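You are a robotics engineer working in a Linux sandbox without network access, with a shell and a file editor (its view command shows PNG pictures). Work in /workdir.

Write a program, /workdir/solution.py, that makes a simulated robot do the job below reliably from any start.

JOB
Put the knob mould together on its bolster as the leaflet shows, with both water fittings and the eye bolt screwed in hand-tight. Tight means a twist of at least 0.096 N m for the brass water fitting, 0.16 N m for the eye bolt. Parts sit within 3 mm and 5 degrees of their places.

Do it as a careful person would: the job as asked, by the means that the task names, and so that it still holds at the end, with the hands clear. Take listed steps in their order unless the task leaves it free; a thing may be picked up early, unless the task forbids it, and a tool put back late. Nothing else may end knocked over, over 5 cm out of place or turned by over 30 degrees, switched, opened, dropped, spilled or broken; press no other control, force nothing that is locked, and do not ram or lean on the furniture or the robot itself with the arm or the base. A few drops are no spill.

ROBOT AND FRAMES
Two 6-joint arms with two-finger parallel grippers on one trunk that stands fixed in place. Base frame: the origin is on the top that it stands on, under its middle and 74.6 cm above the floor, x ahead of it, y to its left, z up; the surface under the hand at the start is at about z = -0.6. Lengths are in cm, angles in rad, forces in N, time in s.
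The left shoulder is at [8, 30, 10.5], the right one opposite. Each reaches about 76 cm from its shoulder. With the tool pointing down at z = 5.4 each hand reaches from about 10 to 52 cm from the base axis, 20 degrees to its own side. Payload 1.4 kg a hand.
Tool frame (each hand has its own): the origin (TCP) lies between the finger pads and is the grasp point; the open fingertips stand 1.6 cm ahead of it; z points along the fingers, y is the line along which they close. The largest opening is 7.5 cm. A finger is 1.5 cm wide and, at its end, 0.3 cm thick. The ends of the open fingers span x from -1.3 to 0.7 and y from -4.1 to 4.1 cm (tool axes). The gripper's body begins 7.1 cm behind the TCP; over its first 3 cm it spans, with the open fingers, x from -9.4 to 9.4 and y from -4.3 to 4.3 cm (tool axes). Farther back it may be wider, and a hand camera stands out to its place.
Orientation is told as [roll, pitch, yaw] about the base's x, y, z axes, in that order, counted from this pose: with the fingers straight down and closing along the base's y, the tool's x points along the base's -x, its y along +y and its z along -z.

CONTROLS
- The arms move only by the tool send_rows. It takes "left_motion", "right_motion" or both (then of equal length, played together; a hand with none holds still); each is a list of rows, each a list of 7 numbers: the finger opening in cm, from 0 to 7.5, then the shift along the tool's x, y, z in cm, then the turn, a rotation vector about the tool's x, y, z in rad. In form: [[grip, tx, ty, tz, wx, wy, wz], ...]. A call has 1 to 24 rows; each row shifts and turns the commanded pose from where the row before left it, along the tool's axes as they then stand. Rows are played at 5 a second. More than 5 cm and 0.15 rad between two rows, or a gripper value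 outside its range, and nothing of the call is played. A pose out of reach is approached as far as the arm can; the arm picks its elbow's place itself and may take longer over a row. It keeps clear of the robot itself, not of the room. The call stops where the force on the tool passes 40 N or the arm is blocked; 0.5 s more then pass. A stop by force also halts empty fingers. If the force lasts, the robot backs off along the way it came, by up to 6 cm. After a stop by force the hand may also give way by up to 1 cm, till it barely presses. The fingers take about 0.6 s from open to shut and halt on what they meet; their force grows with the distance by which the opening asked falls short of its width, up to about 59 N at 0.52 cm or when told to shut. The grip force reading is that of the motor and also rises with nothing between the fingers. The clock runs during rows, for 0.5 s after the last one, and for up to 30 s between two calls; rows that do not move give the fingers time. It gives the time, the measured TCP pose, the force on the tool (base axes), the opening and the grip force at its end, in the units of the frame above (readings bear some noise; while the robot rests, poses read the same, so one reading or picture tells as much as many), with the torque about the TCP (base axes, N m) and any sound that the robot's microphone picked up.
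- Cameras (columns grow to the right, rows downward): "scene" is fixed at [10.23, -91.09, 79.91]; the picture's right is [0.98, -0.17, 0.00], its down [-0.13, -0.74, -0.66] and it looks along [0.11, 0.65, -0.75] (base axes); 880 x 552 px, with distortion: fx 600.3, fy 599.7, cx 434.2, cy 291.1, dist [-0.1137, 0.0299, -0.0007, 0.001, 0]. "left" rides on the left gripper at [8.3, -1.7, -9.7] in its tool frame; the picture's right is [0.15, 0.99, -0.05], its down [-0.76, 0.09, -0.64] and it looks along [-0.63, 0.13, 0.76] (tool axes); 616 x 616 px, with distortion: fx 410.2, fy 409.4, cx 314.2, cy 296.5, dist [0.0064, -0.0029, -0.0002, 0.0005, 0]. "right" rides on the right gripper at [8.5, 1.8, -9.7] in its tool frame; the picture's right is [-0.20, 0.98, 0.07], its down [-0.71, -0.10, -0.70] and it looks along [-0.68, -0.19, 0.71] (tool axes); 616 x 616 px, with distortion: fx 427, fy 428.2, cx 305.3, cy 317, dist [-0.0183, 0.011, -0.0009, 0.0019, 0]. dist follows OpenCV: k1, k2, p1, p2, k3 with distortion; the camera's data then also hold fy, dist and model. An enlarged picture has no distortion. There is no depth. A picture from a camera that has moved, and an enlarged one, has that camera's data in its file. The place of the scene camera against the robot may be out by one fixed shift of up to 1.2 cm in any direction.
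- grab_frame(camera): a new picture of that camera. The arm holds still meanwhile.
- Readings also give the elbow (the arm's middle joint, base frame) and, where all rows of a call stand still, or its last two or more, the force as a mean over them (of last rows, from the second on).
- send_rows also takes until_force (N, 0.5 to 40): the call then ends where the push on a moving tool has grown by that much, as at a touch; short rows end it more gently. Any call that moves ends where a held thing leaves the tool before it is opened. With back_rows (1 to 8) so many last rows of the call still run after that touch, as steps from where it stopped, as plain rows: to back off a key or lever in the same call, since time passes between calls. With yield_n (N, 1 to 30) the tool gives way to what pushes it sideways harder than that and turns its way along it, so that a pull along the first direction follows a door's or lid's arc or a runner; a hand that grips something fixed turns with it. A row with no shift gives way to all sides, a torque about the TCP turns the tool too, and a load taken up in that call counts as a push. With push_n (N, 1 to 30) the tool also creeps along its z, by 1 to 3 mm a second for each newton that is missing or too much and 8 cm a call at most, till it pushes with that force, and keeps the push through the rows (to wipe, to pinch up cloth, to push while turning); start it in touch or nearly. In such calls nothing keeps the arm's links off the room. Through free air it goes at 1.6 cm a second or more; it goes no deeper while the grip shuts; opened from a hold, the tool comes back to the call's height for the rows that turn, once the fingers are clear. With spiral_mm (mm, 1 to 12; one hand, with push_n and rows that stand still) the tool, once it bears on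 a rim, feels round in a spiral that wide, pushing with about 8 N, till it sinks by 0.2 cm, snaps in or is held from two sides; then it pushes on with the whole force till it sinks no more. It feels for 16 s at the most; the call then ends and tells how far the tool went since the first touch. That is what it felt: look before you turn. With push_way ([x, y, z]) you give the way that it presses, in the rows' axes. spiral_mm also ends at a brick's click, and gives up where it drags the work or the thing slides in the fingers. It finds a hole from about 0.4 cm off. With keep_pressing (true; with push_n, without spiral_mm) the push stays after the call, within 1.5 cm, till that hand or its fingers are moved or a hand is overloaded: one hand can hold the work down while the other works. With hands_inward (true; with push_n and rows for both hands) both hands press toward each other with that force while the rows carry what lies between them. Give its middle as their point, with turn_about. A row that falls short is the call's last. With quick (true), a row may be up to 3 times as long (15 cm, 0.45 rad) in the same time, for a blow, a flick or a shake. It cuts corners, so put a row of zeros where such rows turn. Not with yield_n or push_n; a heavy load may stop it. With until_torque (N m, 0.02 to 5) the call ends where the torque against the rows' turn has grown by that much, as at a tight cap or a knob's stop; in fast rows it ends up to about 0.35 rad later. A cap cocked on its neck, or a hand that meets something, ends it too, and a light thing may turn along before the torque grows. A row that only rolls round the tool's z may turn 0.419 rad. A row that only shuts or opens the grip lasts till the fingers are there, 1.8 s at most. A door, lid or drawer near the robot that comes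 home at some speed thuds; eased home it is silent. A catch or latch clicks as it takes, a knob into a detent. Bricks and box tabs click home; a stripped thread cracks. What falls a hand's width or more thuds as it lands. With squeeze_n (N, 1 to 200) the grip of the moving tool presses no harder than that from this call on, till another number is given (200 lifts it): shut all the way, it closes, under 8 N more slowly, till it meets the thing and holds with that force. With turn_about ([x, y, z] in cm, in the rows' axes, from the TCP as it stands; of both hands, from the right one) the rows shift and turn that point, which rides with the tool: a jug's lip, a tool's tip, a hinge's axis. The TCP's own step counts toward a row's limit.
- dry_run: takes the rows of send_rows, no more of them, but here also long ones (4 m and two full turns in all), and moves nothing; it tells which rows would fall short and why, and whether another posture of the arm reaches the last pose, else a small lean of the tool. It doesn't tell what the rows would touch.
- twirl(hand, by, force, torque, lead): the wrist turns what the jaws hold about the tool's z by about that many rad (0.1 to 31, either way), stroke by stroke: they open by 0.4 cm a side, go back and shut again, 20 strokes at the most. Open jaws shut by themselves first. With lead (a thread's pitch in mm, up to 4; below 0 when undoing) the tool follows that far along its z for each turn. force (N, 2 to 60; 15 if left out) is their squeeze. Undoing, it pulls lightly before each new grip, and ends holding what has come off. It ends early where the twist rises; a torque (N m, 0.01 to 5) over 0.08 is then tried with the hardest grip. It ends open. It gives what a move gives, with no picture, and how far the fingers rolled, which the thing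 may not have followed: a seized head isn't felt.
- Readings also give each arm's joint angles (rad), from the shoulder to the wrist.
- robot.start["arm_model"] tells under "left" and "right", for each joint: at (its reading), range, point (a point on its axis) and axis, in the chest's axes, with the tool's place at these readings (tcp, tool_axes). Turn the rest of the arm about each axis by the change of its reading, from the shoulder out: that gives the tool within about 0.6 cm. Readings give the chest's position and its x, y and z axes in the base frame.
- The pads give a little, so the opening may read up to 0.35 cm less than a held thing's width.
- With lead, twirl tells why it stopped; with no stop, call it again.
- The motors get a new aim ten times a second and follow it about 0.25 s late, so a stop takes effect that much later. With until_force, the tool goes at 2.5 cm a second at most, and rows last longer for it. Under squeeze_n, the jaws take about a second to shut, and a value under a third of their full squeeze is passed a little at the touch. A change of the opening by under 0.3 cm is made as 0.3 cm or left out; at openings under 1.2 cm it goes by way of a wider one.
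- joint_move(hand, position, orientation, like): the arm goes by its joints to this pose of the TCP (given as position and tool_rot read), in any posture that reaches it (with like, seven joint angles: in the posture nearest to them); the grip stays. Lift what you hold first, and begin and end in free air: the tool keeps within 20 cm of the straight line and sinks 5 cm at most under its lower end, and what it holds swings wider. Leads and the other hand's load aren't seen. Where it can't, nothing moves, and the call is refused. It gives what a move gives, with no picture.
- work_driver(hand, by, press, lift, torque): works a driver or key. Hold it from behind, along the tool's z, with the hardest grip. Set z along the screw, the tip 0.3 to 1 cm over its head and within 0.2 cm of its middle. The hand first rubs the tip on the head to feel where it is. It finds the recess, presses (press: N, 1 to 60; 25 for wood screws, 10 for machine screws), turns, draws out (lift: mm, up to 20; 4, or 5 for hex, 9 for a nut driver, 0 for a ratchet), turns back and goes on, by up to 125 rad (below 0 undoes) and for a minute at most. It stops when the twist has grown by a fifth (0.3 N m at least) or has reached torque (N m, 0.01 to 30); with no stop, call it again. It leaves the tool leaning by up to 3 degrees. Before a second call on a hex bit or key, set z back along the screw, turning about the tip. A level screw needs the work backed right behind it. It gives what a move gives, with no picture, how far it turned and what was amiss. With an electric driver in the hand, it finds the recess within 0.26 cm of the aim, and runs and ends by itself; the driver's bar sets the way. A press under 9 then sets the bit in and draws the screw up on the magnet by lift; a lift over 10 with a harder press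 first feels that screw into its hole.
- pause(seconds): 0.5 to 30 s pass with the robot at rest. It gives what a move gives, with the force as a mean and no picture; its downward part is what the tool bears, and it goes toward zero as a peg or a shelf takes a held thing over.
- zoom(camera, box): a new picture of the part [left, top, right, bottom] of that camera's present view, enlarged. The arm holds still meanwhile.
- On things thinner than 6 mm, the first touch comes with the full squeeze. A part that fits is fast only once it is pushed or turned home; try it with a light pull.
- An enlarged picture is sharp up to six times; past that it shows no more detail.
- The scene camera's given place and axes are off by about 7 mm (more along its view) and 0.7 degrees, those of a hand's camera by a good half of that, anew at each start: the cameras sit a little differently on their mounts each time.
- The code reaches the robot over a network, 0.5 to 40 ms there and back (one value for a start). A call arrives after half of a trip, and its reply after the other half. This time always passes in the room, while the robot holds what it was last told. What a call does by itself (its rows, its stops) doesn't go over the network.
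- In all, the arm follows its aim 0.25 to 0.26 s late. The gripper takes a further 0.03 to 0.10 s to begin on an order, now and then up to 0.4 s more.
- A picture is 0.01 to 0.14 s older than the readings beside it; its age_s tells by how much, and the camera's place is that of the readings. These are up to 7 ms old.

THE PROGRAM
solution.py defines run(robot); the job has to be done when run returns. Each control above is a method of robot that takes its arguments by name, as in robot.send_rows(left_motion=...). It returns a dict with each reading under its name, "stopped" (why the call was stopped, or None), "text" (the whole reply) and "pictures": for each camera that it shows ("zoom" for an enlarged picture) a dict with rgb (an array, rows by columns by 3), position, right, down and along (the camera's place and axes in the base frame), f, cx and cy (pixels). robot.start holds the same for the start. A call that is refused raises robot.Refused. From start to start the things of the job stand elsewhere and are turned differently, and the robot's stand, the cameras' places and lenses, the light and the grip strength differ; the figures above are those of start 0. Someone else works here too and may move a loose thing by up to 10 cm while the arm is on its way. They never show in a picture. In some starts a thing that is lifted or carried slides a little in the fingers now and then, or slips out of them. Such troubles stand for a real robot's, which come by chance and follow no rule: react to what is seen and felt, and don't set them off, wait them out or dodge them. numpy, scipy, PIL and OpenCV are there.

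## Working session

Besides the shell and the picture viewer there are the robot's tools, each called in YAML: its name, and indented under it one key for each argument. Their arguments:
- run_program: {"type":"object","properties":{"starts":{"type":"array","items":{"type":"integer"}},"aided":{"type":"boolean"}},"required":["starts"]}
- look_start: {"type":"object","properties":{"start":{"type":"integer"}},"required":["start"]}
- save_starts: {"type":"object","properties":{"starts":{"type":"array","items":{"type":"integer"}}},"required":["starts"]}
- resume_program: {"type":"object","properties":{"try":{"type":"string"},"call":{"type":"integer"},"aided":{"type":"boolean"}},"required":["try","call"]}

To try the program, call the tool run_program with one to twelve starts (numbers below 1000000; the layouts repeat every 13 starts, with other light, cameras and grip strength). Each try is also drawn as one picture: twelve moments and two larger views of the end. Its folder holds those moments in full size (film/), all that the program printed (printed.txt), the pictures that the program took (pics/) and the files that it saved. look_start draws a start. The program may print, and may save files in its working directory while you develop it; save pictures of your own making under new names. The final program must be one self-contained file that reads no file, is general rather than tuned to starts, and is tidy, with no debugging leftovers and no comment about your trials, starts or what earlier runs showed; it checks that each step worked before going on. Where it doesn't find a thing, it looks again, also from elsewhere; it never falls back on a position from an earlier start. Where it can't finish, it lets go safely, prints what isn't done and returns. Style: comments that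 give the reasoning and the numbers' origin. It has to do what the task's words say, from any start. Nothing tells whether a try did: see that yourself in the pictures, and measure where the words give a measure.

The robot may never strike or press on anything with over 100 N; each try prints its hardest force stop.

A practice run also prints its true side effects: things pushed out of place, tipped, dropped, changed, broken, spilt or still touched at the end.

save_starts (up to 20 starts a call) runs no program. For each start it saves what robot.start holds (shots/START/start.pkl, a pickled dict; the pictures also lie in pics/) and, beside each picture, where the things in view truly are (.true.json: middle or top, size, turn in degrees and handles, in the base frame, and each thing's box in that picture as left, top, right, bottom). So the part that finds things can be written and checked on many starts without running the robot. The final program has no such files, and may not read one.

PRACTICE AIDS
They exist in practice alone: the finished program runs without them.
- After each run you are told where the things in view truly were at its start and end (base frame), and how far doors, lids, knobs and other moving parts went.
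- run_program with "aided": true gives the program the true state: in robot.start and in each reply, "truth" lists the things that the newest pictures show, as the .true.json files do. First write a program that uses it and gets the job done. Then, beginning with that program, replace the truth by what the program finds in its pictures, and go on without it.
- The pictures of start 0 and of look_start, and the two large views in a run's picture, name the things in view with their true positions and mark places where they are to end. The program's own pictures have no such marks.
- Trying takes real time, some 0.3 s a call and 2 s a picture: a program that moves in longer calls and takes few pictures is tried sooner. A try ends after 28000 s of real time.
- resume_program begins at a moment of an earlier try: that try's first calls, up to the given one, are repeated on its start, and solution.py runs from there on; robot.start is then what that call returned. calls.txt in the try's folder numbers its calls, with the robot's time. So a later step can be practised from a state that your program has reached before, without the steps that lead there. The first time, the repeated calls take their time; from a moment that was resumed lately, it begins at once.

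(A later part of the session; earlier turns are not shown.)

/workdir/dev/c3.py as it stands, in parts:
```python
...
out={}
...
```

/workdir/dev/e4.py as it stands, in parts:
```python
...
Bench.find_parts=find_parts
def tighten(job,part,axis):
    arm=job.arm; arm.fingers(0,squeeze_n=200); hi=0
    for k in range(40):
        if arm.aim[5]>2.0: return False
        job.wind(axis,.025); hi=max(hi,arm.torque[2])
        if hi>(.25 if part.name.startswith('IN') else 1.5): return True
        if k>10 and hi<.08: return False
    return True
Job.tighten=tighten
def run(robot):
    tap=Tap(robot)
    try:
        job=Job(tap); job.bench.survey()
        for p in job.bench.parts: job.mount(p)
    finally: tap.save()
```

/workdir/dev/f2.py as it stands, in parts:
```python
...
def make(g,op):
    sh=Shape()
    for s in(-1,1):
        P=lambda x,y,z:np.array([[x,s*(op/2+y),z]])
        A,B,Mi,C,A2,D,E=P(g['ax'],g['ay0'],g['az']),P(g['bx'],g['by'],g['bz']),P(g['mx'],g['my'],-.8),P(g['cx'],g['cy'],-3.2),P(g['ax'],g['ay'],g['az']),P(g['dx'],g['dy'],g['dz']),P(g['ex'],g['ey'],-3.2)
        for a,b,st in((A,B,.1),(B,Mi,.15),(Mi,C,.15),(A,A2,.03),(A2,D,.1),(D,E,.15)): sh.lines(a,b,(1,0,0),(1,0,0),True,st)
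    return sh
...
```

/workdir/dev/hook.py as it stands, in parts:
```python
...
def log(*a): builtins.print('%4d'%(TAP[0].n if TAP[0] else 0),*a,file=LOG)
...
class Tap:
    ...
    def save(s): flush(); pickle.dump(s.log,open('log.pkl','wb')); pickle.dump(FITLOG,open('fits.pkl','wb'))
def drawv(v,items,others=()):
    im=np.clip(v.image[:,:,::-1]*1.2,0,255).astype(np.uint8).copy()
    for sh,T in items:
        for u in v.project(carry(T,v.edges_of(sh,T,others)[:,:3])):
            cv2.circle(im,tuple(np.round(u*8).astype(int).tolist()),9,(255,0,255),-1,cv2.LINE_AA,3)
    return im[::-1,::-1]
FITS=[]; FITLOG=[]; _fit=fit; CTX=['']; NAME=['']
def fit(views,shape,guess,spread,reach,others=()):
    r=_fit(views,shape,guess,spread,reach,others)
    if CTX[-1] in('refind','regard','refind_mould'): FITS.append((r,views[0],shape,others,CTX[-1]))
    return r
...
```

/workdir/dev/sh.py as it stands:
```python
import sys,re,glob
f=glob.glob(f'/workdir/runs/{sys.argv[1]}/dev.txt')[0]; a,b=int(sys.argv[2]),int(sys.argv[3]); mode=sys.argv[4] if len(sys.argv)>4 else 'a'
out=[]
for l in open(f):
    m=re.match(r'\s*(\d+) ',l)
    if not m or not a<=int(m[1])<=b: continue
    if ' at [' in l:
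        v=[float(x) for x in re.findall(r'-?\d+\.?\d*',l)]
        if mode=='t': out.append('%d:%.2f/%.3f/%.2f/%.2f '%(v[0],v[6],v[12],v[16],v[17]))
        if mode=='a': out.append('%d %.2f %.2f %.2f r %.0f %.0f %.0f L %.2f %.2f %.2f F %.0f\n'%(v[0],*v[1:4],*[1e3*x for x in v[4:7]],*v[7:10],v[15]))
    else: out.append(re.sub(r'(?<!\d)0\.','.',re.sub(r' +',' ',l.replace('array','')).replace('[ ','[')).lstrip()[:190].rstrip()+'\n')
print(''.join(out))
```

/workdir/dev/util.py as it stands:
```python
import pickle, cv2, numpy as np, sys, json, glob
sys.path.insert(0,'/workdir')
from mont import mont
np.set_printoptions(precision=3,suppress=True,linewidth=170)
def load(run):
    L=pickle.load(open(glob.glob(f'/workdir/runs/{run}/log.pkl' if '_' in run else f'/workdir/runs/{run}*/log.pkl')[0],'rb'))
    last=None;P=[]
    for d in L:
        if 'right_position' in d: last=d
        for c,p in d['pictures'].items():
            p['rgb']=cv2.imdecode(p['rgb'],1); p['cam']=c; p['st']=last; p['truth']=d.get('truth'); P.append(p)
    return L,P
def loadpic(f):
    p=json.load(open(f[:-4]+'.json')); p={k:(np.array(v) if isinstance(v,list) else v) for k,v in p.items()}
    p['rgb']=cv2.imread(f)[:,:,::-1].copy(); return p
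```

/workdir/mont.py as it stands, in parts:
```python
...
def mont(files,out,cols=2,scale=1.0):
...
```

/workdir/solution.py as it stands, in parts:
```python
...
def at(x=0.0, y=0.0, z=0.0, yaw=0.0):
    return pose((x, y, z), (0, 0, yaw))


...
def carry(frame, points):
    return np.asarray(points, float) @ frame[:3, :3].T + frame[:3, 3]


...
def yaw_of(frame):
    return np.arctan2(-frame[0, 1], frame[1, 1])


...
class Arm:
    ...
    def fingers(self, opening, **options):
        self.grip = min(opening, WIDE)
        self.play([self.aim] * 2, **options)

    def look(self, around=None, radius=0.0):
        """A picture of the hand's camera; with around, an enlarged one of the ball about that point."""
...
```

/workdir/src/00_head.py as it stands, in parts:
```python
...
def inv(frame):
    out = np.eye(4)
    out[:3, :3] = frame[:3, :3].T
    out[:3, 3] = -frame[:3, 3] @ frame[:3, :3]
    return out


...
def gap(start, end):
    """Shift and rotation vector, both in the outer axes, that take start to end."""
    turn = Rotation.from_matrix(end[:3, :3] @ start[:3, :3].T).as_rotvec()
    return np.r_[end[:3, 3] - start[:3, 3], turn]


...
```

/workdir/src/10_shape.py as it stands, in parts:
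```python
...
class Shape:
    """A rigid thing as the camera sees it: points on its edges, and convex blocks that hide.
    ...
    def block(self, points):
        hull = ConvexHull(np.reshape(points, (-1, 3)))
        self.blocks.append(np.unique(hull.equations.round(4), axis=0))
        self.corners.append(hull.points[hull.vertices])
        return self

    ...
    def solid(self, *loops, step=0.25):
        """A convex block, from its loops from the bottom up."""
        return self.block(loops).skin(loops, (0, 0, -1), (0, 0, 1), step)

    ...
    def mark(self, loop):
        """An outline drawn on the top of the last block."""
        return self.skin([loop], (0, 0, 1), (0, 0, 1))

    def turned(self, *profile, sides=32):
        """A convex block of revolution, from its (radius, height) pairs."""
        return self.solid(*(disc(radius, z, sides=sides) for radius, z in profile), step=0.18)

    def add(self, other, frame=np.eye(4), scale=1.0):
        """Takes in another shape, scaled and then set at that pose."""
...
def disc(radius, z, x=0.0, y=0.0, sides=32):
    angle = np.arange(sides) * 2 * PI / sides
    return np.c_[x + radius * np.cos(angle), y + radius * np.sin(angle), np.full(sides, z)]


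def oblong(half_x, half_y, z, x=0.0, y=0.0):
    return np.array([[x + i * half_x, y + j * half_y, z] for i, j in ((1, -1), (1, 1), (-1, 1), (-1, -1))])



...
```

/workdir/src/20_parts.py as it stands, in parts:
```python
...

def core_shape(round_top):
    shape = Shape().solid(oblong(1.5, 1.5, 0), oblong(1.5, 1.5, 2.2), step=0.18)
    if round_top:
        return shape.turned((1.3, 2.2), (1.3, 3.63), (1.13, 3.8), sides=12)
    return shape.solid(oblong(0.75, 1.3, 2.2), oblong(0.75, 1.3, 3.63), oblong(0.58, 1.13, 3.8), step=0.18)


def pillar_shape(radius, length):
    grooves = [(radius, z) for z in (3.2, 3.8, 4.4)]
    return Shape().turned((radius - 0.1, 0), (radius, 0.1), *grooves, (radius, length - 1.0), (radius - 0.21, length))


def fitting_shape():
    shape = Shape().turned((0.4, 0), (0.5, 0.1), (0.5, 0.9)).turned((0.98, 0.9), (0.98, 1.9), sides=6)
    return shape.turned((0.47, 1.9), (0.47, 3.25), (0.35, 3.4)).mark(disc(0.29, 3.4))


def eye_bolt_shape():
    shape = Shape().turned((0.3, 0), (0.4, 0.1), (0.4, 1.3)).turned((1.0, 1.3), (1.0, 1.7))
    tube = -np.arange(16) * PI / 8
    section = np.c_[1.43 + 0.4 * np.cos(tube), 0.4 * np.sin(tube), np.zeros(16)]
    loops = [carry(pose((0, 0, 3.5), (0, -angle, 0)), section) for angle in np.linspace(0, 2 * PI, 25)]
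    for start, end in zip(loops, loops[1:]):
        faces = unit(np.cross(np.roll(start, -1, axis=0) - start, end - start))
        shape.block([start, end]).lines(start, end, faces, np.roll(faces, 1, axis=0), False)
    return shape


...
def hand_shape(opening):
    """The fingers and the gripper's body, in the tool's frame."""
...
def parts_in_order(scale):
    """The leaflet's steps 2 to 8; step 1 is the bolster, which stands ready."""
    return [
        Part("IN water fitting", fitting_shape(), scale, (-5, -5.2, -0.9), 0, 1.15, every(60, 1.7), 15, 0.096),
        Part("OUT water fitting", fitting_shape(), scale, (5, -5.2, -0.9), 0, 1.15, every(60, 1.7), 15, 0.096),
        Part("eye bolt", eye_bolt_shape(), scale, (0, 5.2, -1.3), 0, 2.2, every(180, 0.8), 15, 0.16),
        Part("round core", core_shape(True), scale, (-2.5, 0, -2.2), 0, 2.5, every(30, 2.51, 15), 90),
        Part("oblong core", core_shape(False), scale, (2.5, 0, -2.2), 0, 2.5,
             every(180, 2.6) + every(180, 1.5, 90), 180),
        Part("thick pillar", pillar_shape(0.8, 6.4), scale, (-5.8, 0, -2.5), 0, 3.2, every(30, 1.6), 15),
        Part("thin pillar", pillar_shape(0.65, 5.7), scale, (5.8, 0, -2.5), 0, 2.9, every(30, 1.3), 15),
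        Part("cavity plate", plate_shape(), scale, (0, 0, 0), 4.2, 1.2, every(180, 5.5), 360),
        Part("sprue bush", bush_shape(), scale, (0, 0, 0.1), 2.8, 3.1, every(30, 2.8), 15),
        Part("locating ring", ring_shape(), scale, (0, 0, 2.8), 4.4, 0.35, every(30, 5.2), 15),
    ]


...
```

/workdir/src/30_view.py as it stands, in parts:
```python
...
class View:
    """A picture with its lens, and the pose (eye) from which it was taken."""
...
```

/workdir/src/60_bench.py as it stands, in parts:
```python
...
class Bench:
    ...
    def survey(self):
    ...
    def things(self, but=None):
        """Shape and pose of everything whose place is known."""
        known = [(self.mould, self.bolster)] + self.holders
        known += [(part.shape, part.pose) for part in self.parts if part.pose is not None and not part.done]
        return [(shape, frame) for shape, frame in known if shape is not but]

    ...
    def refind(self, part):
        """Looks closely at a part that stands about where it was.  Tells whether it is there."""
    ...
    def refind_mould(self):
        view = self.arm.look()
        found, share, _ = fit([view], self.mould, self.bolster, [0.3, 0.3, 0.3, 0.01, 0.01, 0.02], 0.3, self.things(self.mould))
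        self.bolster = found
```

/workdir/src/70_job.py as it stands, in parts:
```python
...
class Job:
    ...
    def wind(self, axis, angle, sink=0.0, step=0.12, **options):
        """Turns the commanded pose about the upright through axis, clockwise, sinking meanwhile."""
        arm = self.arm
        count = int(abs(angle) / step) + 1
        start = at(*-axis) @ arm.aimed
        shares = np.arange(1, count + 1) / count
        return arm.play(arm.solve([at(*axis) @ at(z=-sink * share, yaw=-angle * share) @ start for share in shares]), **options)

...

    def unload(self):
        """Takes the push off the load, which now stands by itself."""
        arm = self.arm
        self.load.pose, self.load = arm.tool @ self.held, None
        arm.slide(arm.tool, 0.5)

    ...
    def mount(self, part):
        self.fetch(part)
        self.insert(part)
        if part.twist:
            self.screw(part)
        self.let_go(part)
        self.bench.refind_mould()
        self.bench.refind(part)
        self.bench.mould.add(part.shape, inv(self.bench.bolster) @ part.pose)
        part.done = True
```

View /workdir/v/a.png

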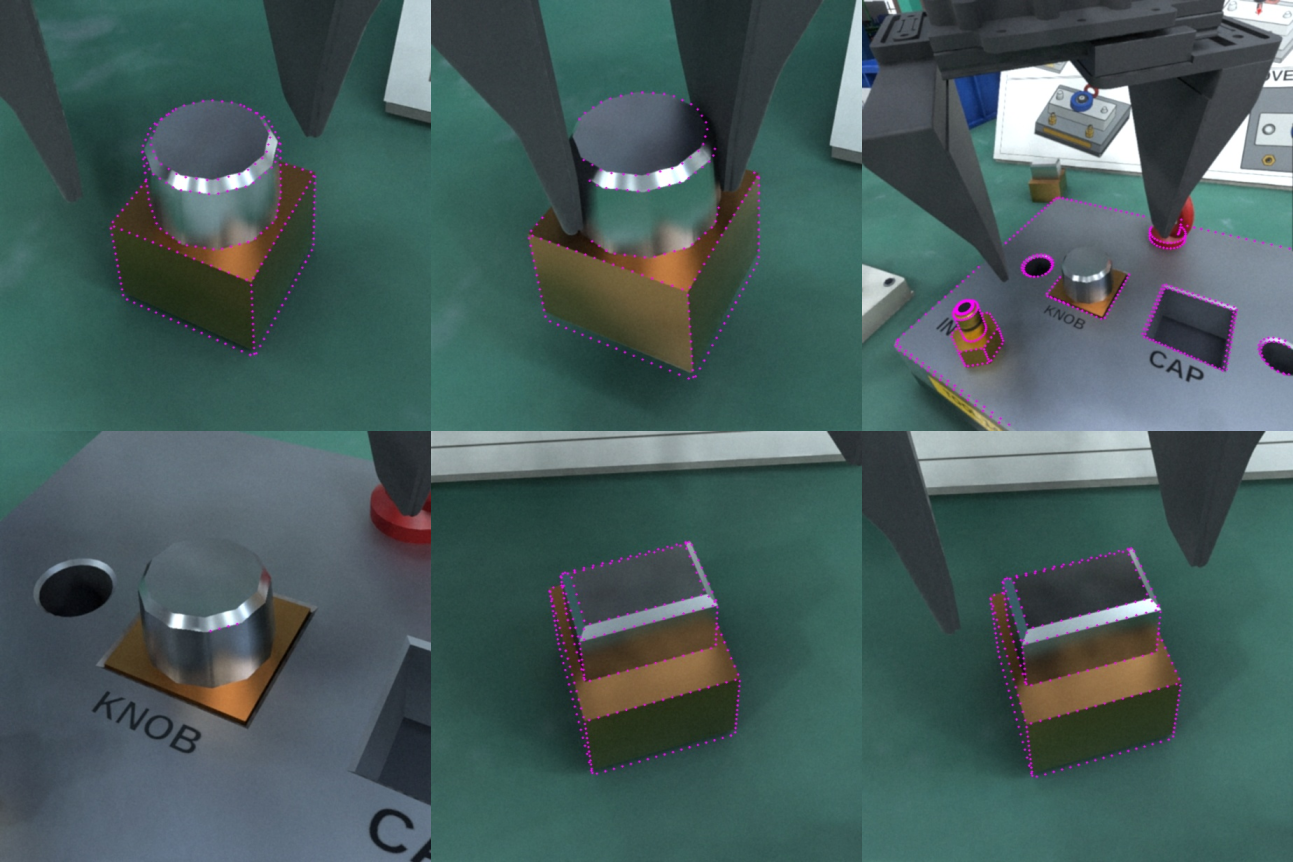

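```bash
cd /workdir && cat dev/shp.py; cat dev/c4.py; cd dev; cat > r1.py <<'E'
from lib import *
def logged(run,pred):
    L=pickle.load(open(f'/workdir/runs/{run}/log.pkl','rb')); F=pickle.load(open(f'/workdir/runs/{run}/fits.pkl','rb')); out=[]
    for f in F:
        if not pred(f): continue
        pics=L[f['n']]['pictures']
        if not pics: continue
        p=dict(list(pics.values())[0]); p['rgb']=cv2.imdecode(p['rgb'],1)
        f['view']=View(p,f['eye'],[(hand_shape(f['opening']),inv(f['mount']))]); f['rgb']=p['rgb']; out.append(f)
    return out
if __name__=='__main__':
    ims=[]
    for run in ('013_start5','013_start10'):
        for f in logged(run,lambda f:f['ctx']=='regard'): 
            print(run,f['n'],f['name'],f['share']); ims.append(f['rgb'][::-1,::-1,::-1])
    mont([ims[i] for i in (0,4,6,9,13,15)],'/workdir/v/a.png',3,.8)
E
python r1.py
```

```text
def rounded(hx,hy,r,z):
    a=(np.arange(12)%3*.5+np.arange(12)//3-1)*PI/2
    return np.repeat(oblong(hx-r,hy-r,z),3,0)+np.c_[r*np.cos(a),r*np.sin(a),0*a]
def slab(hx,hy,h,r,c): return Shape().solid(rounded(hx,hy,r,-h),rounded(hx,hy,r,-c),rounded(hx-c,hy-c,r-c,0),step=.4)
def m_bolster(g=None,a=None):
    sh=slab(9,7,2.4,.4,.1); sh.edges=sh.edges[sh.edges[:,2]>-.11]
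    for x in(-2.5,2.5): sh.hole(oblong(1.62,1.62,0,x),oblong(1.52,1.52,-.1,x))
    for x,y,r in((-5.8,0,.81),(5.8,0,.66),(-5,-5.2,.515),(5,-5.2,.515),(0,5.2,.415)): sh.hole(disc(r+.1,0,x,y,24),disc(r,-.1,x,y,24))
    return sh
def m_holder(g,a=None):
    sh=slab(g['hx'],g['hy'],g['h'],g['r'],.05)
    return sh
def m_plate(g,a=None):
    sh=slab(g['hx'],g['hy'],g['h'],g['r'],g['c0'])
    for x,r in((-5.8,g['r1']),(5.8,g['r2']),(0,g['r3'])): sh.hole(disc(r+g['c'],0,x,0,24),disc(r,-g['c'],x,0,24))
    return sh
def m_round(g,a=None):
    return Shape().solid(oblong(g['w'],g['w'],0),oblong(g['w'],g['w'],g['h1'])).solid(disc(g['r'],g['h1'],sides=12),disc(g['r'],g['h']-g['c'],sides=12),disc(g['r']-g['c'],g['h'],sides=12))
def m_oblong(g,a=None):
    return Shape().solid(oblong(g['w'],g['w'],0),oblong(g['w'],g['w'],g['h1'])).solid(oblong(g['x'],g['y'],g['h1']),oblong(g['x'],g['y'],g['h']-g['c']),oblong(g['x']-g['c'],g['y']-g['c'],g['h']))
def m_ring(g,a=None):
    return Shape().solid(disc(g['r'],0,sides=48),disc(g['r'],g['h'],sides=48)).hole(disc(g['ri']+g['c'],g['h']),disc(g['ri'],g['h']-g['c']))
def m_fitting(g,a=None):
    sh=Shape().solid(disc(g['tr']-g['tc'],0),disc(g['tr'],g['tc']),disc(g['tr'],g['z1'])).solid(disc(g['r'],g['z1'],sides=6),disc(g['r'],g['z2'],sides=6),step=.15).solid(disc(g['nr'],g['z2']),disc(g['nr'],g['h']-g['c']),disc(g['nr']-g['c'],g['h'])).mark(disc(g['br'],g['h']))
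    return sh
def m_pillar(g,a=None):
    return Shape().solid(disc(g['r']-g['fc'],0),disc(g['r'],g['fh']),*[disc(g['r'],g['g0']+i*g['gs']) for i in range(3)],disc(g['r'],g['h']-g['th']),disc(g['tr'],g['h']))
def m_bush(g,a=None):
    return Shape().solid(disc(g['tr']-g['tc'],0),disc(g['tr'],g['tc']),disc(g['tr'],g['z1'])).solid(disc(g['r'],g['z1']),disc(g['r'],g['h']-g['c']),disc(g['r']-g['c'],g['h'])).mark(disc(g['r2'],g['h']))
def torus(sh,R,r,z,n=24):
    ring=lambda a:np.array([[(R+r*np.cos(b))*np.cos(a),r*np.sin(b),z+(R+r*np.cos(b))*np.sin(a)] for b in -np.arange(16)*PI/8])
    for i in range(n):
        A,B=ring(i*2*PI/n),ring((i+1)*2*PI/n); F=unit(np.cross(np.roll(A,-1,0)-A,B-A))
        sh.block([A,B]).lines(A,B,F,np.roll(F,1,0),False)
    return sh
def m_eye(g,a=None):
    return torus(Shape().solid(disc(g['tr']-g['tc'],0),disc(g['tr'],g['tc']),disc(g['tr'],g['z1'])).solid(disc(g['r'],g['z1']),disc(g['r'],g['z2']-g['c']),disc(g['r']-g['c'],g['z2'])),g['R'],g['t'],g['zc'])
def m_fingers(op):
    sh=Shape()
    for s in(-1,1):
        P=lambda *p:np.array([[x,s*(op/2+y),z] for x,y,z in p])
        o=P((-4.67,.21,-3.2),(-2.47,.05,-.8),(-.49,-.015,1.405),(.673,0,1.457),(.673,.28,1.457),(.665,.77,-1.25),(.665,1.58,-3.2))
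        for a,b,st in zip(o,o[1:],(.15,.15,.1,.03,.1,.15)): sh.lines(a[None],b[None],(1,0,0),(1,0,0),True,st)
    return sh
def m_hand(op):
    sh=Shape()
    for s in(-1,1):
        P=lambda *p:np.array([[x,s*(op/2+y),z] for x,y,z in p])
        mid=[(.7,0,-1.25),(.7,.8,-1.25),(-2.9,0,-1.25),(-2.9,.8,-1.25)]
        sh.block(P((.7,0,1.5),(.7,.3,1.5),(-.55,0,1.5),(-.55,.3,1.5),*mid)).block(P(*mid,(.7,0,-5.6),(.7,2.7,-5.6),(-7,0,-5.6),(-7,2.7,-5.6)))
    return sh.block([oblong(5.2,6.5,z,-4.2) for z in(-5.5,-9)])
def scaled(sh,s):
    o=Shape();o.edges=sh.edges.copy();o.edges[:,:3]*=s;o.blocks=[b*[1,1,1,s] for b in sh.blocks];o.corners=[c*s for c in sh.corners];return o
src=open('c3.py').read(); exec(src[:src.index('out={}')])
from collections import defaultdict
GR=defaultdict(list)
for st,d in D.items():
    L,P=load(RUNS[st]); K=Kinematics(L[0]); K.errors=d['errors']; M,Mc=d['M'],d['Mc']; s=d['s']; b=d['b']
    X=d['B']@inv(at(*b['centre'][:2],b['foot_top_z'][1],b['yaw']*DEG))
    def V(p): return View(p,K.forward(K.inverse(campose(p)@inv(M),False,np.array(p['st']['right_joint angles'])[JOINTS]))@Mc,[(HAND,inv(Mc))])
    for i,p in enumerate(P):
        if p['tag'] in G:
            n=p['tag']; t=min((t for t in lay[str(st%13)] if t['name']==n),key=lambda t:norm(np.array(t['centre'][:2])-p['st']['right_position'][:2]))
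            T0=X@at(*t['centre'][:2],t['foot_top_z'][n=='cavity plate'],t['yaw']*DEG)
            v=V(p); z=P[i+1]; vz=View(z,v.eye@inv(campose(p))@campose(z)); sh=scaled(G[n][0](G[n][1]),s)
            T,q,c=max([fit([v],sh,at(dx,dy)@T0,[1,1,.05,.002,.002,.03],.3) for dx in(-.4,0,.4) for dy in(-.4,0,.4)],key=lambda r:r[1])
            vz.eye[:3,3]/=s; T[:3,3]/=s; T1=T.copy(); T1[2,3]=T0[2,3]/s
            vz.image=vz.image.astype(np.float16)
            GR[n].append(dict(T=T,T0=T1,spread=[1,1,.1,.004,.004,.03],views=[(vz,None)]))
pickle.dump(dict(GR),open('c4.pkl','wb'))
013_start5 51 IN water fitting 0.37134505981172755
013_start5 56 IN water fitting 0.41069819332151725
013_start5 185 OUT water fitting 0.4101234583610217
013_start5 190 OUT water fitting 0.3806694813277807
013_start5 388 eye bolt 0.6377497592008132
013_start5 392 eye bolt 0.5865830610742061
013_start5 612 round core 0.47997265604794626
013_start5 617 round core 0.47587701810348854
013_start10 52 IN water fitting 0.3737191970049669
013_start10 57 IN water fitting 0.35955809190464355
013_start10 226 OUT water fitting 0.39559753734735076
013_start10 231 OUT water fitting 0.4064690643096731
013_start10 413 eye bolt 0.6159770042358925
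013_start10 419 eye bolt 0.6575554396118913
013_start10 680 round core 0.5713195071812579
013_start10 685 round core 0.5692300190090863
```

View /workdir/v/a.png

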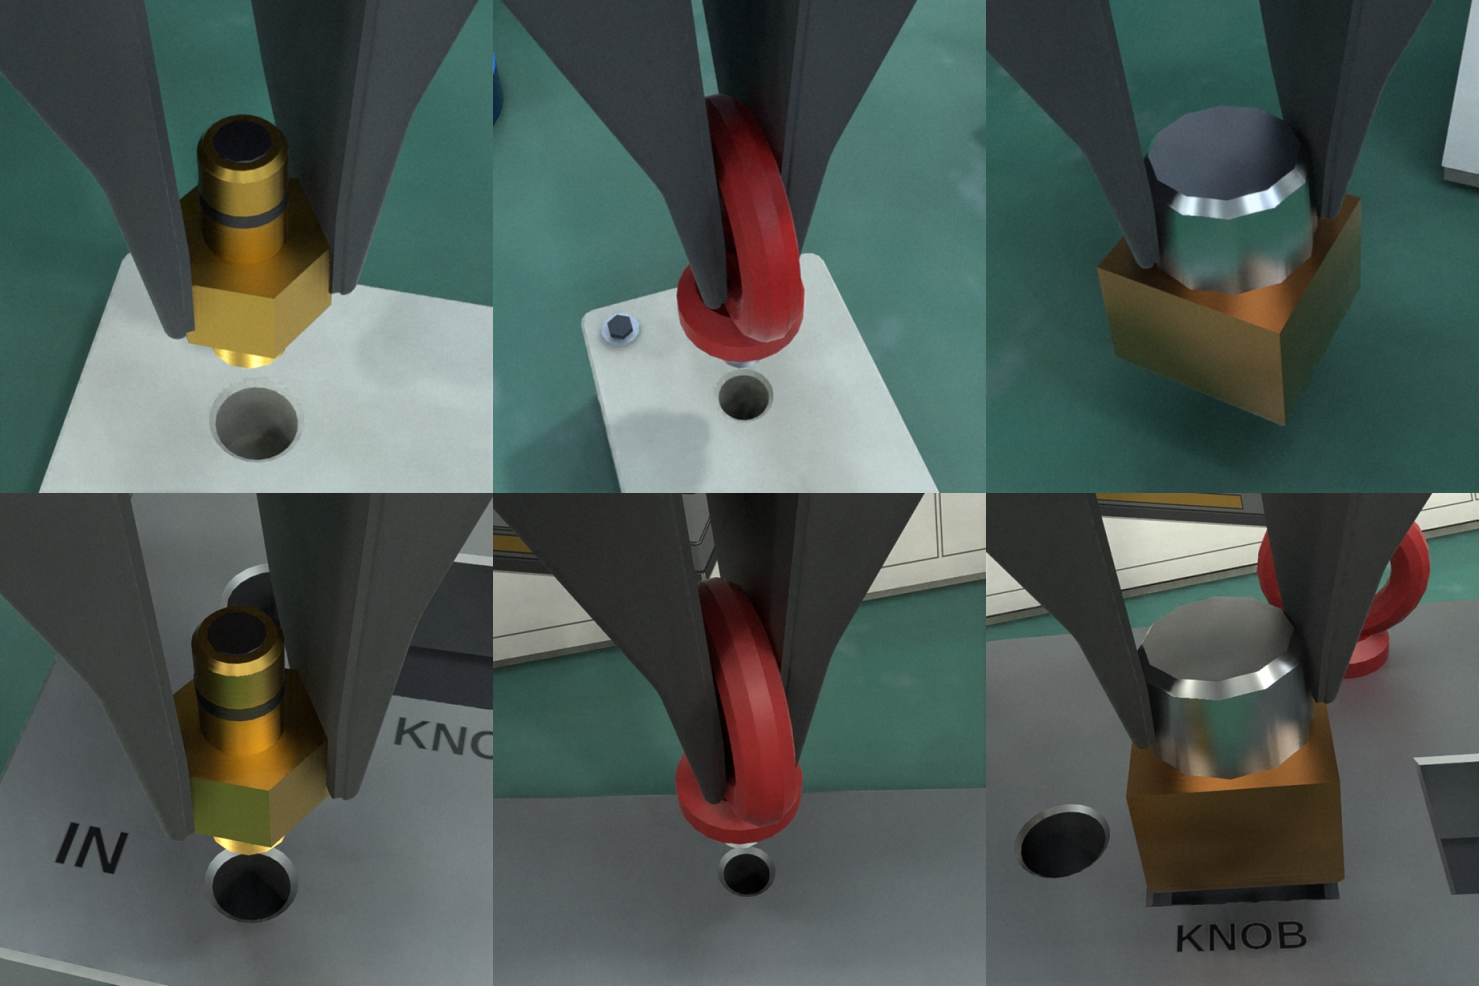

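```bash
cd /workdir/dev; cat > r2.py <<'E'
from r1 import *
exec(open('shp.py').read())
def groups(runs,pred,every=1):
    G=[]
    for run in runs:
        for f in logged(run,pred)[::every]:
            s=f['scale']/1.005; v=f['view']; T=f['T'].copy(); v.eye=v.eye.copy(); v.eye[:3,3]/=s; T[:3,3]/=s
            m=inv(f['mount']); m[:3,3]/=s
            v.hand=[(Shape().add(hand_shape(f['opening']),scale=1/s),m)]
            G.append(dict(T=T,T0=T.copy(),spread=[.5,.5,.5,.02,.02,.05],views=[(v,None)],f=f))
    return G
def show(make,g,G,idx,out='/workdir/v/a.png',cols=3,sc=.8):
    mont([drawv(G[i]['views'][0][0],[(make(g),G[i]['T'])],others=G[i].get('others',()))[::-1,::-1] for i in idx],out,cols,sc)
def m_round(g,a=None):
    w=g['w']
    return Shape().solid(oblong(w-g['c0'],w-g['c0'],0),oblong(w,w,g['c0']),oblong(w,w,g['h1']),step=.18).solid(disc(g['r'],g['h1'],sides=12),disc(g['r2'],g['h']-g['ch'],sides=12),disc(g['r2']-g['c'],g['h'],sides=12),step=.18)
def m_oblong(g,a=None):
    w=g['w']
    return Shape().solid(oblong(w-g['c0'],w-g['c0'],0),oblong(w,w,g['c0']),oblong(w,w,g['h1']),step=.18).solid(oblong(g['x'],g['y'],g['h1']),oblong(g['x'],g['y'],g['h']-g['ch']),oblong(g['x']-g['c'],g['y']-g['c'],g['h']),step=.18)
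def m_fitting(g,a=None):
    sh=Shape().turned((g['tr']-g['tc'],0),(g['tr'],g['tc']),(g['tr'],g['z1'])).turned((g['r'],g['z1']),(g['r'],g['z2']),sides=6)
    return sh.turned((g['nr'],g['z2']),(g['nr'],g['g0']),(g['nr'],g['g1']),(g['nr'],g['h']-g['c']),(g['nr']-g['c'],g['h'])).mark(disc(g['br'],g['h']+g['bh']))
if __name__=='__main__':
    R=('013_start5','013_start10')
    G=groups(R,lambda f:f['name']=='round core' and f['ctx'] in('regard','refind') and f['n'] not in(646,) and f['share']>.25)[:8]
    print([g['f']['n'] for g in G])
    g=ba(m_round,dict(w=1.5,c0=.15,h1=2.2,r=1.3,r2=1.3,h=3.8,ch=.17,c=.17),['c0','r','r2','h','ch','c'],G,[8,6,4,4,3,3,2,2,2,2,2,2])
    print(np.array([gap(x['T0'],x['T']) for x in G]))
    G=groups(R[:1],lambda f:f['name']=='oblong core')
    g=ba(m_oblong,dict(w=1.5,c0=.15,h1=2.2,x=.75,y=1.3,h=3.8,ch=.17,c=.17),['c0','x','y','h','ch','c'],G,[8,6,4,4,3,3,2,2,2,2,2,2])
    print(np.array([gap(x['T0'],x['T']) for x in G]))
    G=groups(R,lambda f:'fitting' in f['name'] and f['ctx']=='regard')
    G2=groups(R,lambda f:'fitting' in f['name'] and f['ctx']=='refind' and f['T'][2,3]>0,4)
    for x in G2: x['others']=[(Shape().block([oblong(3,3,z) for z in(-1,.75)]),x['T'])]
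    g=ba(m_fitting,dict(tr=.5,tc=.1,z1=.9,z2=1.9,r=.9815,nr=.47,g0=2.5,g1=2.7,h=3.4,c=.12,br=.29,bh=0.01),['tr','tc','z2','nr','g0','g1','h','c','br','bh'],G+G2,[8,6,4,4,3,3,2,2,2,2,2,2])
    print(np.array([gap(x['T0'],x['T']) for x in G]))
    show(m_fitting,g,G+G2,[0,3,9,11,14,16])
    G=groups(R,lambda f:'eye' in f['name'] and f['ctx']=='regard')
    G2=groups(R,lambda f:'eye' in f['name'] and f['ctx']=='refind' and f['share']>.3,2)
    for x in G2: x['others']=[(Shape().block([oblong(3,3,z) for z in(-1,1.15)]),x['T'])]
    g=ba(m_eye,dict(tr=.4,tc=.1,z1=1.3,z2=1.7,r=1.,c=.003,R=1.43,t=.4,zc=3.5),['tr','tc','z2','R','t','zc'],G+G2,[8,6,4,4,3,3,2,2,2,2,2,2])
E
time python r2.py
```

```text
[604, 606, 612, 617, 669, 671, 680, 685]
[0.56 0.52 0.66 0.66 0.66 0.64 0.75 0.71] {'c0': 0.153, 'r': 1.297, 'r2': 1.251, 'h': 3.801, 'ch': 0.205, 'c': 0.153}
[[-0.036 -0.023  0.077  0.001 -0.007 -0.001]
 [-0.056 -0.033  0.119  0.003 -0.011  0.001]
 [-0.036 -0.02   0.091  0.006 -0.012 -0.   ]
 [-0.021 -0.012  0.076  0.005 -0.012 -0.001]
 [-0.036 -0.017  0.072  0.005 -0.005  0.001]
 [-0.043 -0.02   0.076  0.006 -0.005  0.001]
 [-0.039 -0.02   0.073  0.005 -0.008  0.001]
 [-0.052 -0.004  0.076  0.001 -0.008  0.   ]]
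[0.09 0.58 0.62] {'c0': 0.188, 'x': 0.75, 'y': 1.3, 'h': 3.807, 'ch': 0.207, 'c': 0.155}
[[-0.012  0.005  0.014  0.004  0.002  0.002]
 [-0.048  0.001  0.123  0.    -0.006 -0.001]
 [-0.05   0.003  0.111  0.    -0.003 -0.   ]]
[0.48 0.53 0.49 0.53 0.51 0.52 0.51 0.55 0.61 0.59 0.52 0.56 0.62 0.64 0.6  0.61 0.63 0.62 0.63 0.65] {'tr': 0.506, 'tc': 0.073, 'z2': 1.996, 'nr': 0.472, 'g0': 2.576, 'g1': 2.769, 'h': 3.442, 'c': 0.158, 'br': 0.292, 'bh': -0.031}
[[ 0.029  0.    -0.024 -0.001 -0.006  0.   ]
 [ 0.013 -0.01   0.004 -0.003 -0.007 -0.004]
 [ 0.038  0.004 -0.039 -0.    -0.005  0.   ]
 [ 0.044 -0.02  -0.041 -0.003 -0.007  0.   ]
 [ 0.031 -0.001 -0.032 -0.002 -0.006 -0.004]
 [ 0.027 -0.005 -0.025 -0.002 -0.006 -0.006]
 [ 0.037  0.003 -0.039 -0.002 -0.006 -0.004]
 [ 0.035 -0.011 -0.027 -0.003 -0.008 -0.001]]
[0.7  0.61 0.66 0.71 0.05 0.63 0.62 0.66 0.65 0.65 0.59 0.61 0.67 0.67 0.73 0.7  0.68 0.64 0.65 0.67] {'tr': 0.394, 'tc': 0.144, 'z2': 1.698, 'R': 1.39, 't': 0.399, 'zc': 3.495}
real	0m6.304s
user	0m6.150s
sys	0m0.347s
```

View /workdir/v/a.png

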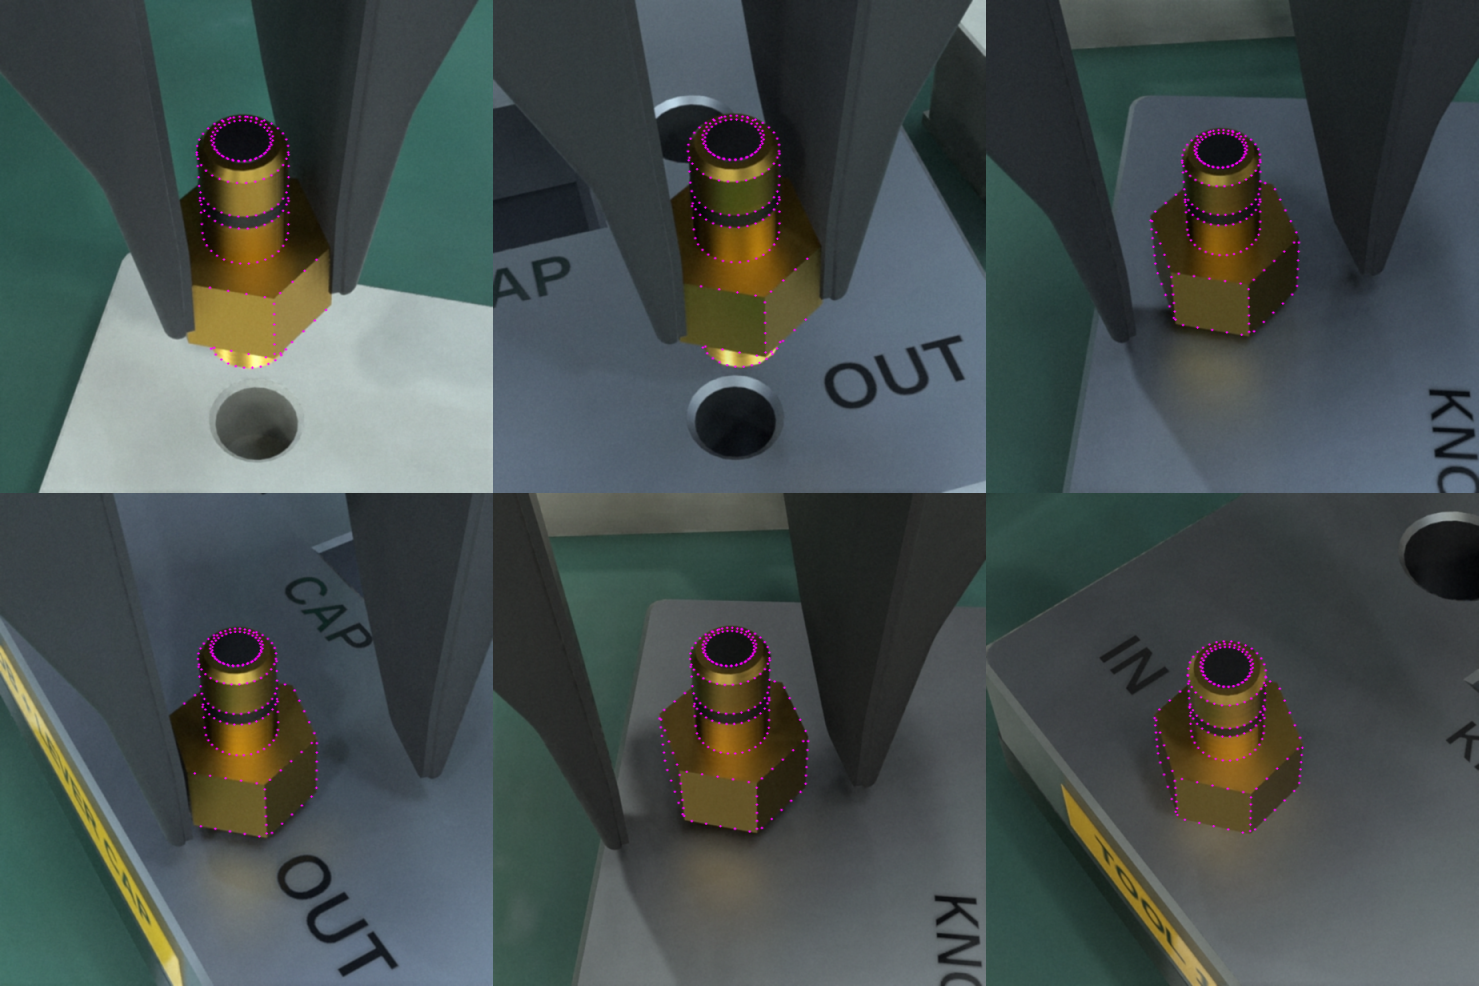

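```bash
cd /workdir && python - <<'E'
import re
p='src/20_parts.py'; s=open(p).read()
a=s.index('def core_shape'); b=s.index('def pillar_shape')
s=s[:a]+'''def core_shape(round_top):
    shape = Shape().solid(oblong(1.35, 1.35, 0), oblong(1.5, 1.5, 0.15), oblong(1.5, 1.5, 2.2), step=0.18)
    if round_top:
        return shape.turned((1.3, 2.2), (1.25, 3.6), (1.1, 3.8), sides=12)
    return shape.solid(oblong(0.75, 1.3, 2.2), oblong(0.75, 1.3, 3.6), oblong(0.6, 1.15, 3.8), step=0.18)


'''+s[b:]
a=s.index('def fitting_shape'); b=s.index('def eye_bolt_shape')
s=s[:a]+'''def fitting_shape():
    shape = Shape().turned((0.42, 0), (0.5, 0.08), (0.5, 0.9)).turned((0.98, 0.9), (0.98, 2.0), sides=6)
    return shape.turned(*((0.47, z) for z in (2.0, 2.57, 2.77, 3.28)), (0.35, 3.4)).mark(disc(0.29, 3.41))


'''+s[b:]
s=s.replace('1.43 + 0.4 * np.cos(tube)','1.4 + 0.4 * np.cos(tube)')
s=s.replace('(-2.5, 0, -2.2), 0, 2.5,','(-2.5, 0, -2.2), 0, 2.65,').replace('(2.5, 0, -2.2), 0, 2.5,','(2.5, 0, -2.2), 0, 2.65,')
open(p,'w').write(s)
E
python dev/sh.py 013_start5 150 182 t;python dev/sh.py 013_start10 520 665 t; grep DONE runs/013*/dev.txt
```

```text
150:1.94/-0.005/-0.09/1.62 151:1.94/-0.025/0.04/1.62 152:1.93/-0.041/0.15/1.62 153:1.91/-0.045/0.14/1.62 154:1.89/-0.048/0.13/1.62 155:1.86/-0.048/0.11/1.62 156:1.84/-0.049/0.12/1.62 157:1.82/-0.053/0.07/1.62 158:1.79/-0.048/0.05/1.62 159:1.76/-0.051/0.17/1.62 160:1.74/-0.053/0.18/1.62 161:1.71/-0.050/0.20/1.62 162:1.69/-0.052/0.18/1.62 163:1.67/-0.058/0.21/1.62 164:1.66/-0.072/0.37/1.62 164 -- let_go
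169 mould [-.028 -.028 -.044 .003 .001 -.003] share .57/455
170 refind True [.006 -.036 -.032 -.015 -.01 .023] share .48/191
170 DONE IN water fitting [-.046 -.01 .1 .001 -.001 1.688] [(([-4.972, -5.201, -.892]), 97, 0), (([-22.222, -12.727, -2.774]), 7, 0)]
170 ===== OUT water fitting clock 232.6 cpu 11
170 -- fetch
170 grasp [.957 .401 1.722 1.016 1.554 .426] lean .00 1.7253046490692279
175 refind True [.208 -.133 .038 . . -.006] share .39/190
177 refind True [-.085 -.016 .062 . . .002] share .41/190

523:-3.04/-0.028/-0.05/0.76 524:-3.04/-0.028/0.05/0.72 526:0.10/-0.038/0.05/0.76 531 refind True [.022 .2 .019 .013 -.003 .018] share .56/100
535:0.11/-0.027/-0.02/0.80 536:0.11/-0.027/0.01/0.80 538:-3.04/-0.046/0.09/0.80 543 refind True [-.038 -.011 .005 -.002 .01 .008] share .56/104
549:-3.03/-0.030/0.04/0.80 550:-3.03/-0.030/0.02/0.80 552:0.09/-0.039/0.04/0.80 557 refind True [-.003 .168 .002 .012 .008 .01 ] share .54/106
562:0.10/-0.030/0.00/0.80 563:0.10/-0.028/-0.01/0.80 565:-3.04/-0.049/0.08/0.80 570 refind True [-.063 .068 .136 .001 .004 .016] share .59/104
574:-3.02/-0.033/0.00/0.80 575:-3.02/-0.033/-0.01/0.80 577:0.10/-0.046/0.05/0.80 582 refind True [-.02 .373 -.11 .013 -.004 .027] share .52/90
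585:0.12/-0.033/0.00/0.80 586:0.12/-0.033/-0.03/0.80 588 [send_rows] ['stopped in row 3 (right hand): the torque grew by the amount asked; the commanded pose is now the measured one']
588:-3.02/0.000/-0.01/0.80 589:-3.02/0.000/0.09/0.80 590:-3.03/-0.019/0.18/0.80 591:-3.05/-0.024/0.15/0.80 592:-3.08/-0.024/0.21/0.80 593:-3.10/-0.024/0.17/0.80 594:-3.12/-0.025/0.21/0.80 595:3.14/-0.028/0.18/0.80 596:3.12/-0.032/0.26/0.80 597:3.09/-0.029/0.24/0.80 598:3.07/-0.036/0.24/0.80 599:3.04/-0.033/0.29/0.80 600:3.02/-0.032/0.30/0.80 601:3.00/-0.040/0.29/0.80 602:2.97/-0.038/0.29/0.80 603:2.95/-0.036/0.35/0.80 604:2.92/-0.038/0.36/0.80 605:2.90/-0.045/0.38/0.84 606:2.88/-0.049/0.44/0.84 611 refind True [.027 .226 .049 .002 -.003 .081] share .54/73
614:2.97/-0.000/-0.01/0.80 615:2.97/-0.000/-0.02/0.80 616 [send_rows] ['stopped in row 2 (right hand): the torque grew by the amount asked; the commanded pose is now the measured one']
616:2.96/0.000/0.00/0.80 617:2.96/0.000/0.07/0.80 618:2.95/-0.020/0.20/0.80 619:2.94/-0.033/0.26/0.80 620:2.92/-0.039/0.32/0.80 621:2.90/-0.046/0.33/0.84 622:2.88/-0.052/0.40/0.87 623:2.86/-0.056/0.46/0.87 624:2.85/-0.065/0.80/0.87 625:2.85/-0.089/0.95/0.87 626:2.84/-0.107/1.05/0.87 627:2.82/-0.118/1.11/0.91 628:2.80/-0.120/1.07/0.95 629:2.78/-0.121/1.10/0.99 630:2.76/-0.130/1.07/1.03 631:2.73/-0.125/1.10/1.06 632:2.71/-0.124/1.12/1.10 633:2.68/-0.124/1.05/1.18 634:2.66/-0.125/1.10/1.22 635:2.63/-0.128/1.06/1.25 636:2.61/-0.126/1.05/1.29 637:2.58/-0.124/1.07/1.33 638:2.56/-0.126/1.06/1.37 639:2.54/-0.130/1.07/1.41 640:2.51/-0.130/1.11/1.41 641:2.49/-0.135/1.17/1.44 642:2.47/-0.139/1.11/1.48 643:2.44/-0.134/1.16/1.56 644:2.41/-0.129/1.04/1.60 645:2.38/-0.126/0.94/1.60 646:2.35/-0.118/0.87/1.63 647:2.32/-0.115/0.88/1.63 648:2.29/-0.107/0.84/1.63 649:2.25/-0.099/0.78/1.63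 650:2.23/-0.101/0.82/1.63 651:2.21/-0.100/0.76/1.63 652:2.17/-0.093/0.70/1.63 653 [send_rows] ['stopped in row 1 (right hand): the held thing left the tool; the commanded pose is now the measured one']
653:2.08/0.000/0.00/0.00 654:2.06/-0.005/0.03/0.00 655:2.04/-0.008/0.04/0.00 656:2.01/-0.008/-0.01/0.00 657:1.99/-0.009/0.02/0.00 657 -- let_go
662 mould [.056 .024 -.02 -. -.004 . ] share .58/350
663 refind True [.069 -.423 -.058 -.052 .053 .014] share .11/79
663 DONE eye bolt [-1.191 1.576 -.026 -.001 .002 2.002] [(([-.015, 5.222, -1.182]), 170, 0)]
663 ===== round core clock 939.2 cpu 25
663 -- fetch
663 grasp [.721 .893 .87 1.075 1.555 .087] lean .30 2.5655123778645983

runs/013_start10/dev.txt: 208 DONE IN water fitting [ 0.039 -0.007  0.134  0.    -0.     0.664] [(array([-4.912, -5.247, -0.886]), 39, 0), (array([-23.207, -10.027,  -2.855]), 4, 0)]
runs/013_start10/dev.txt: 399 DONE OUT water fitting [ 0.032 -0.037  0.104  0.001  0.003 -0.552] [(array([-4.912, -5.247, -0.886]), 39, 0), (array([ 5.04 , -5.201, -0.886]), 10, 0)]
runs/013_start10/dev.txt: 663 DONE eye bolt [-1.191  1.576 -0.026 -0.001  0.002  2.002] [(array([-0.015,  5.222, -1.182]), 170, 0)]
runs/013_start10/dev.txt: 711 DONE round core [-0.061  0.508 -0.314 -0.003  0.001  0.008] [(array([-2.463, -0.012, -2.265]), 0, 0)]
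runs/013_start5/dev.txt: 170 DONE IN water fitting [-0.046 -0.01   0.1    0.001 -0.001  1.688] [(array([-4.972, -5.201, -0.892]), 97, 0), (array([-22.222, -12.727,  -2.774]), 7, 0)]
runs/013_start5/dev.txt: 375 DONE OUT water fitting [-0.006  0.019  0.125  0.002 -0.001 -0.916] [(array([-4.972, -5.201, -0.892]), 97, 0), (array([ 5.032, -5.195, -0.892]), 68, 0)]
runs/013_start5/dev.txt: 599 DONE eye bolt [ 0.028 -0.02   0.093 -0.001 -0.     1.952] [(array([-0.03 ,  5.198, -1.189]), 141, 0)]
runs/013_start5/dev.txt: 646 DONE round core [-0.247  0.326 -0.291 -0.001 -0.009  0.001] [(array([-2.494, -0.05 , -2.18 ]), 0, 0)]
```

```bash
cd /workdir && python - <<'E'
p='src/70_job.py'; s=open(p).read()
s=s.replace('''    def unload(self):''','''    def tighten(self, part, axis):
        """Turns on in small steps with the full grip.  Tells whether the thread got tight."""
        arm, readings = self.arm, []
        arm.fingers(0, squeeze_n=200)
        while arm.aim[5] < 1.98:
            self.wind(axis, 0.035 if max(readings, default=0) < 2 * part.twist else 0.015)
            readings.append(arm.torque[2])
            # The reading holds up to 0.1 N m of the wrist's own friction, hence the wide margin.
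            if len(readings) > 1 and min(readings[-2:]) > 1.7 * part.twist + 0.1:
                return True
            if len(readings) > 3 and np.mean(readings[-3:]) < 0.07:
                break
        return False

    def unload(self):''')
s=s.replace('''        self.bench.refind_mould()
        self.bench.refind(part)
        self.bench.mould.add(part.shape, inv(self.bench.bolster) @ part.pose)
        part.done = True''','''        self.bench.check_seat(part)''')
open(p,'w').write(s)
p='src/60_bench.py'; s=open(p).read()
s=s.rstrip()+'''

    def check_seat(self, part):
        self.refind_mould()
        seat = at(*part.seat, yaw_of(inv(self.bolster) @ part.pose))
        view = self.arm.look(carry(self.bolster @ seat, part.middle), part.radius + 1.5)
        others = [(shape, at(z=-0.12) @ frame) for shape, frame in self.things(part.shape)]
        found, share, _ = fit([view], part.shape, self.bolster @ seat, [0.03, 0.03, 0.3, 0.006, 0.006, 0.1], 0.25, others)
        part.pose = found
        self.mould.add(part.shape, at(*part.seat[:2], (inv(self.bolster) @ found)[2, 3], yaw_of(inv(self.bolster) @ found)))
        part.done = True

'''
open(p,'w').write(s)
p='src/20_parts.py'; s=open(p).read()
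s=s.replace('(0, 5.2, -1.3)','(0, 5.2, -1.2)'); open(p,'w').write(s)
p='dev/hook.py'; s=open(p).read()
s=s.replace("'refind_mould'): FITS","'refind_mould','check_seat'): FITS"); open(p,'w').write(s)
p='dev/e4.py'; s=open(p).read()
s=s[:s.index('def tighten')]+'''def run(robot):
    tap=Tap(robot)
    try:
        job=Job(tap); job.bench.survey()
        for p in job.bench.parts: job.mount(p)
    finally: tap.save()
'''
open(p,'w').write(s)
E
cat src/*.py dev/hook.py dev/e4.py > solution.py
```

```text
(no output)
```

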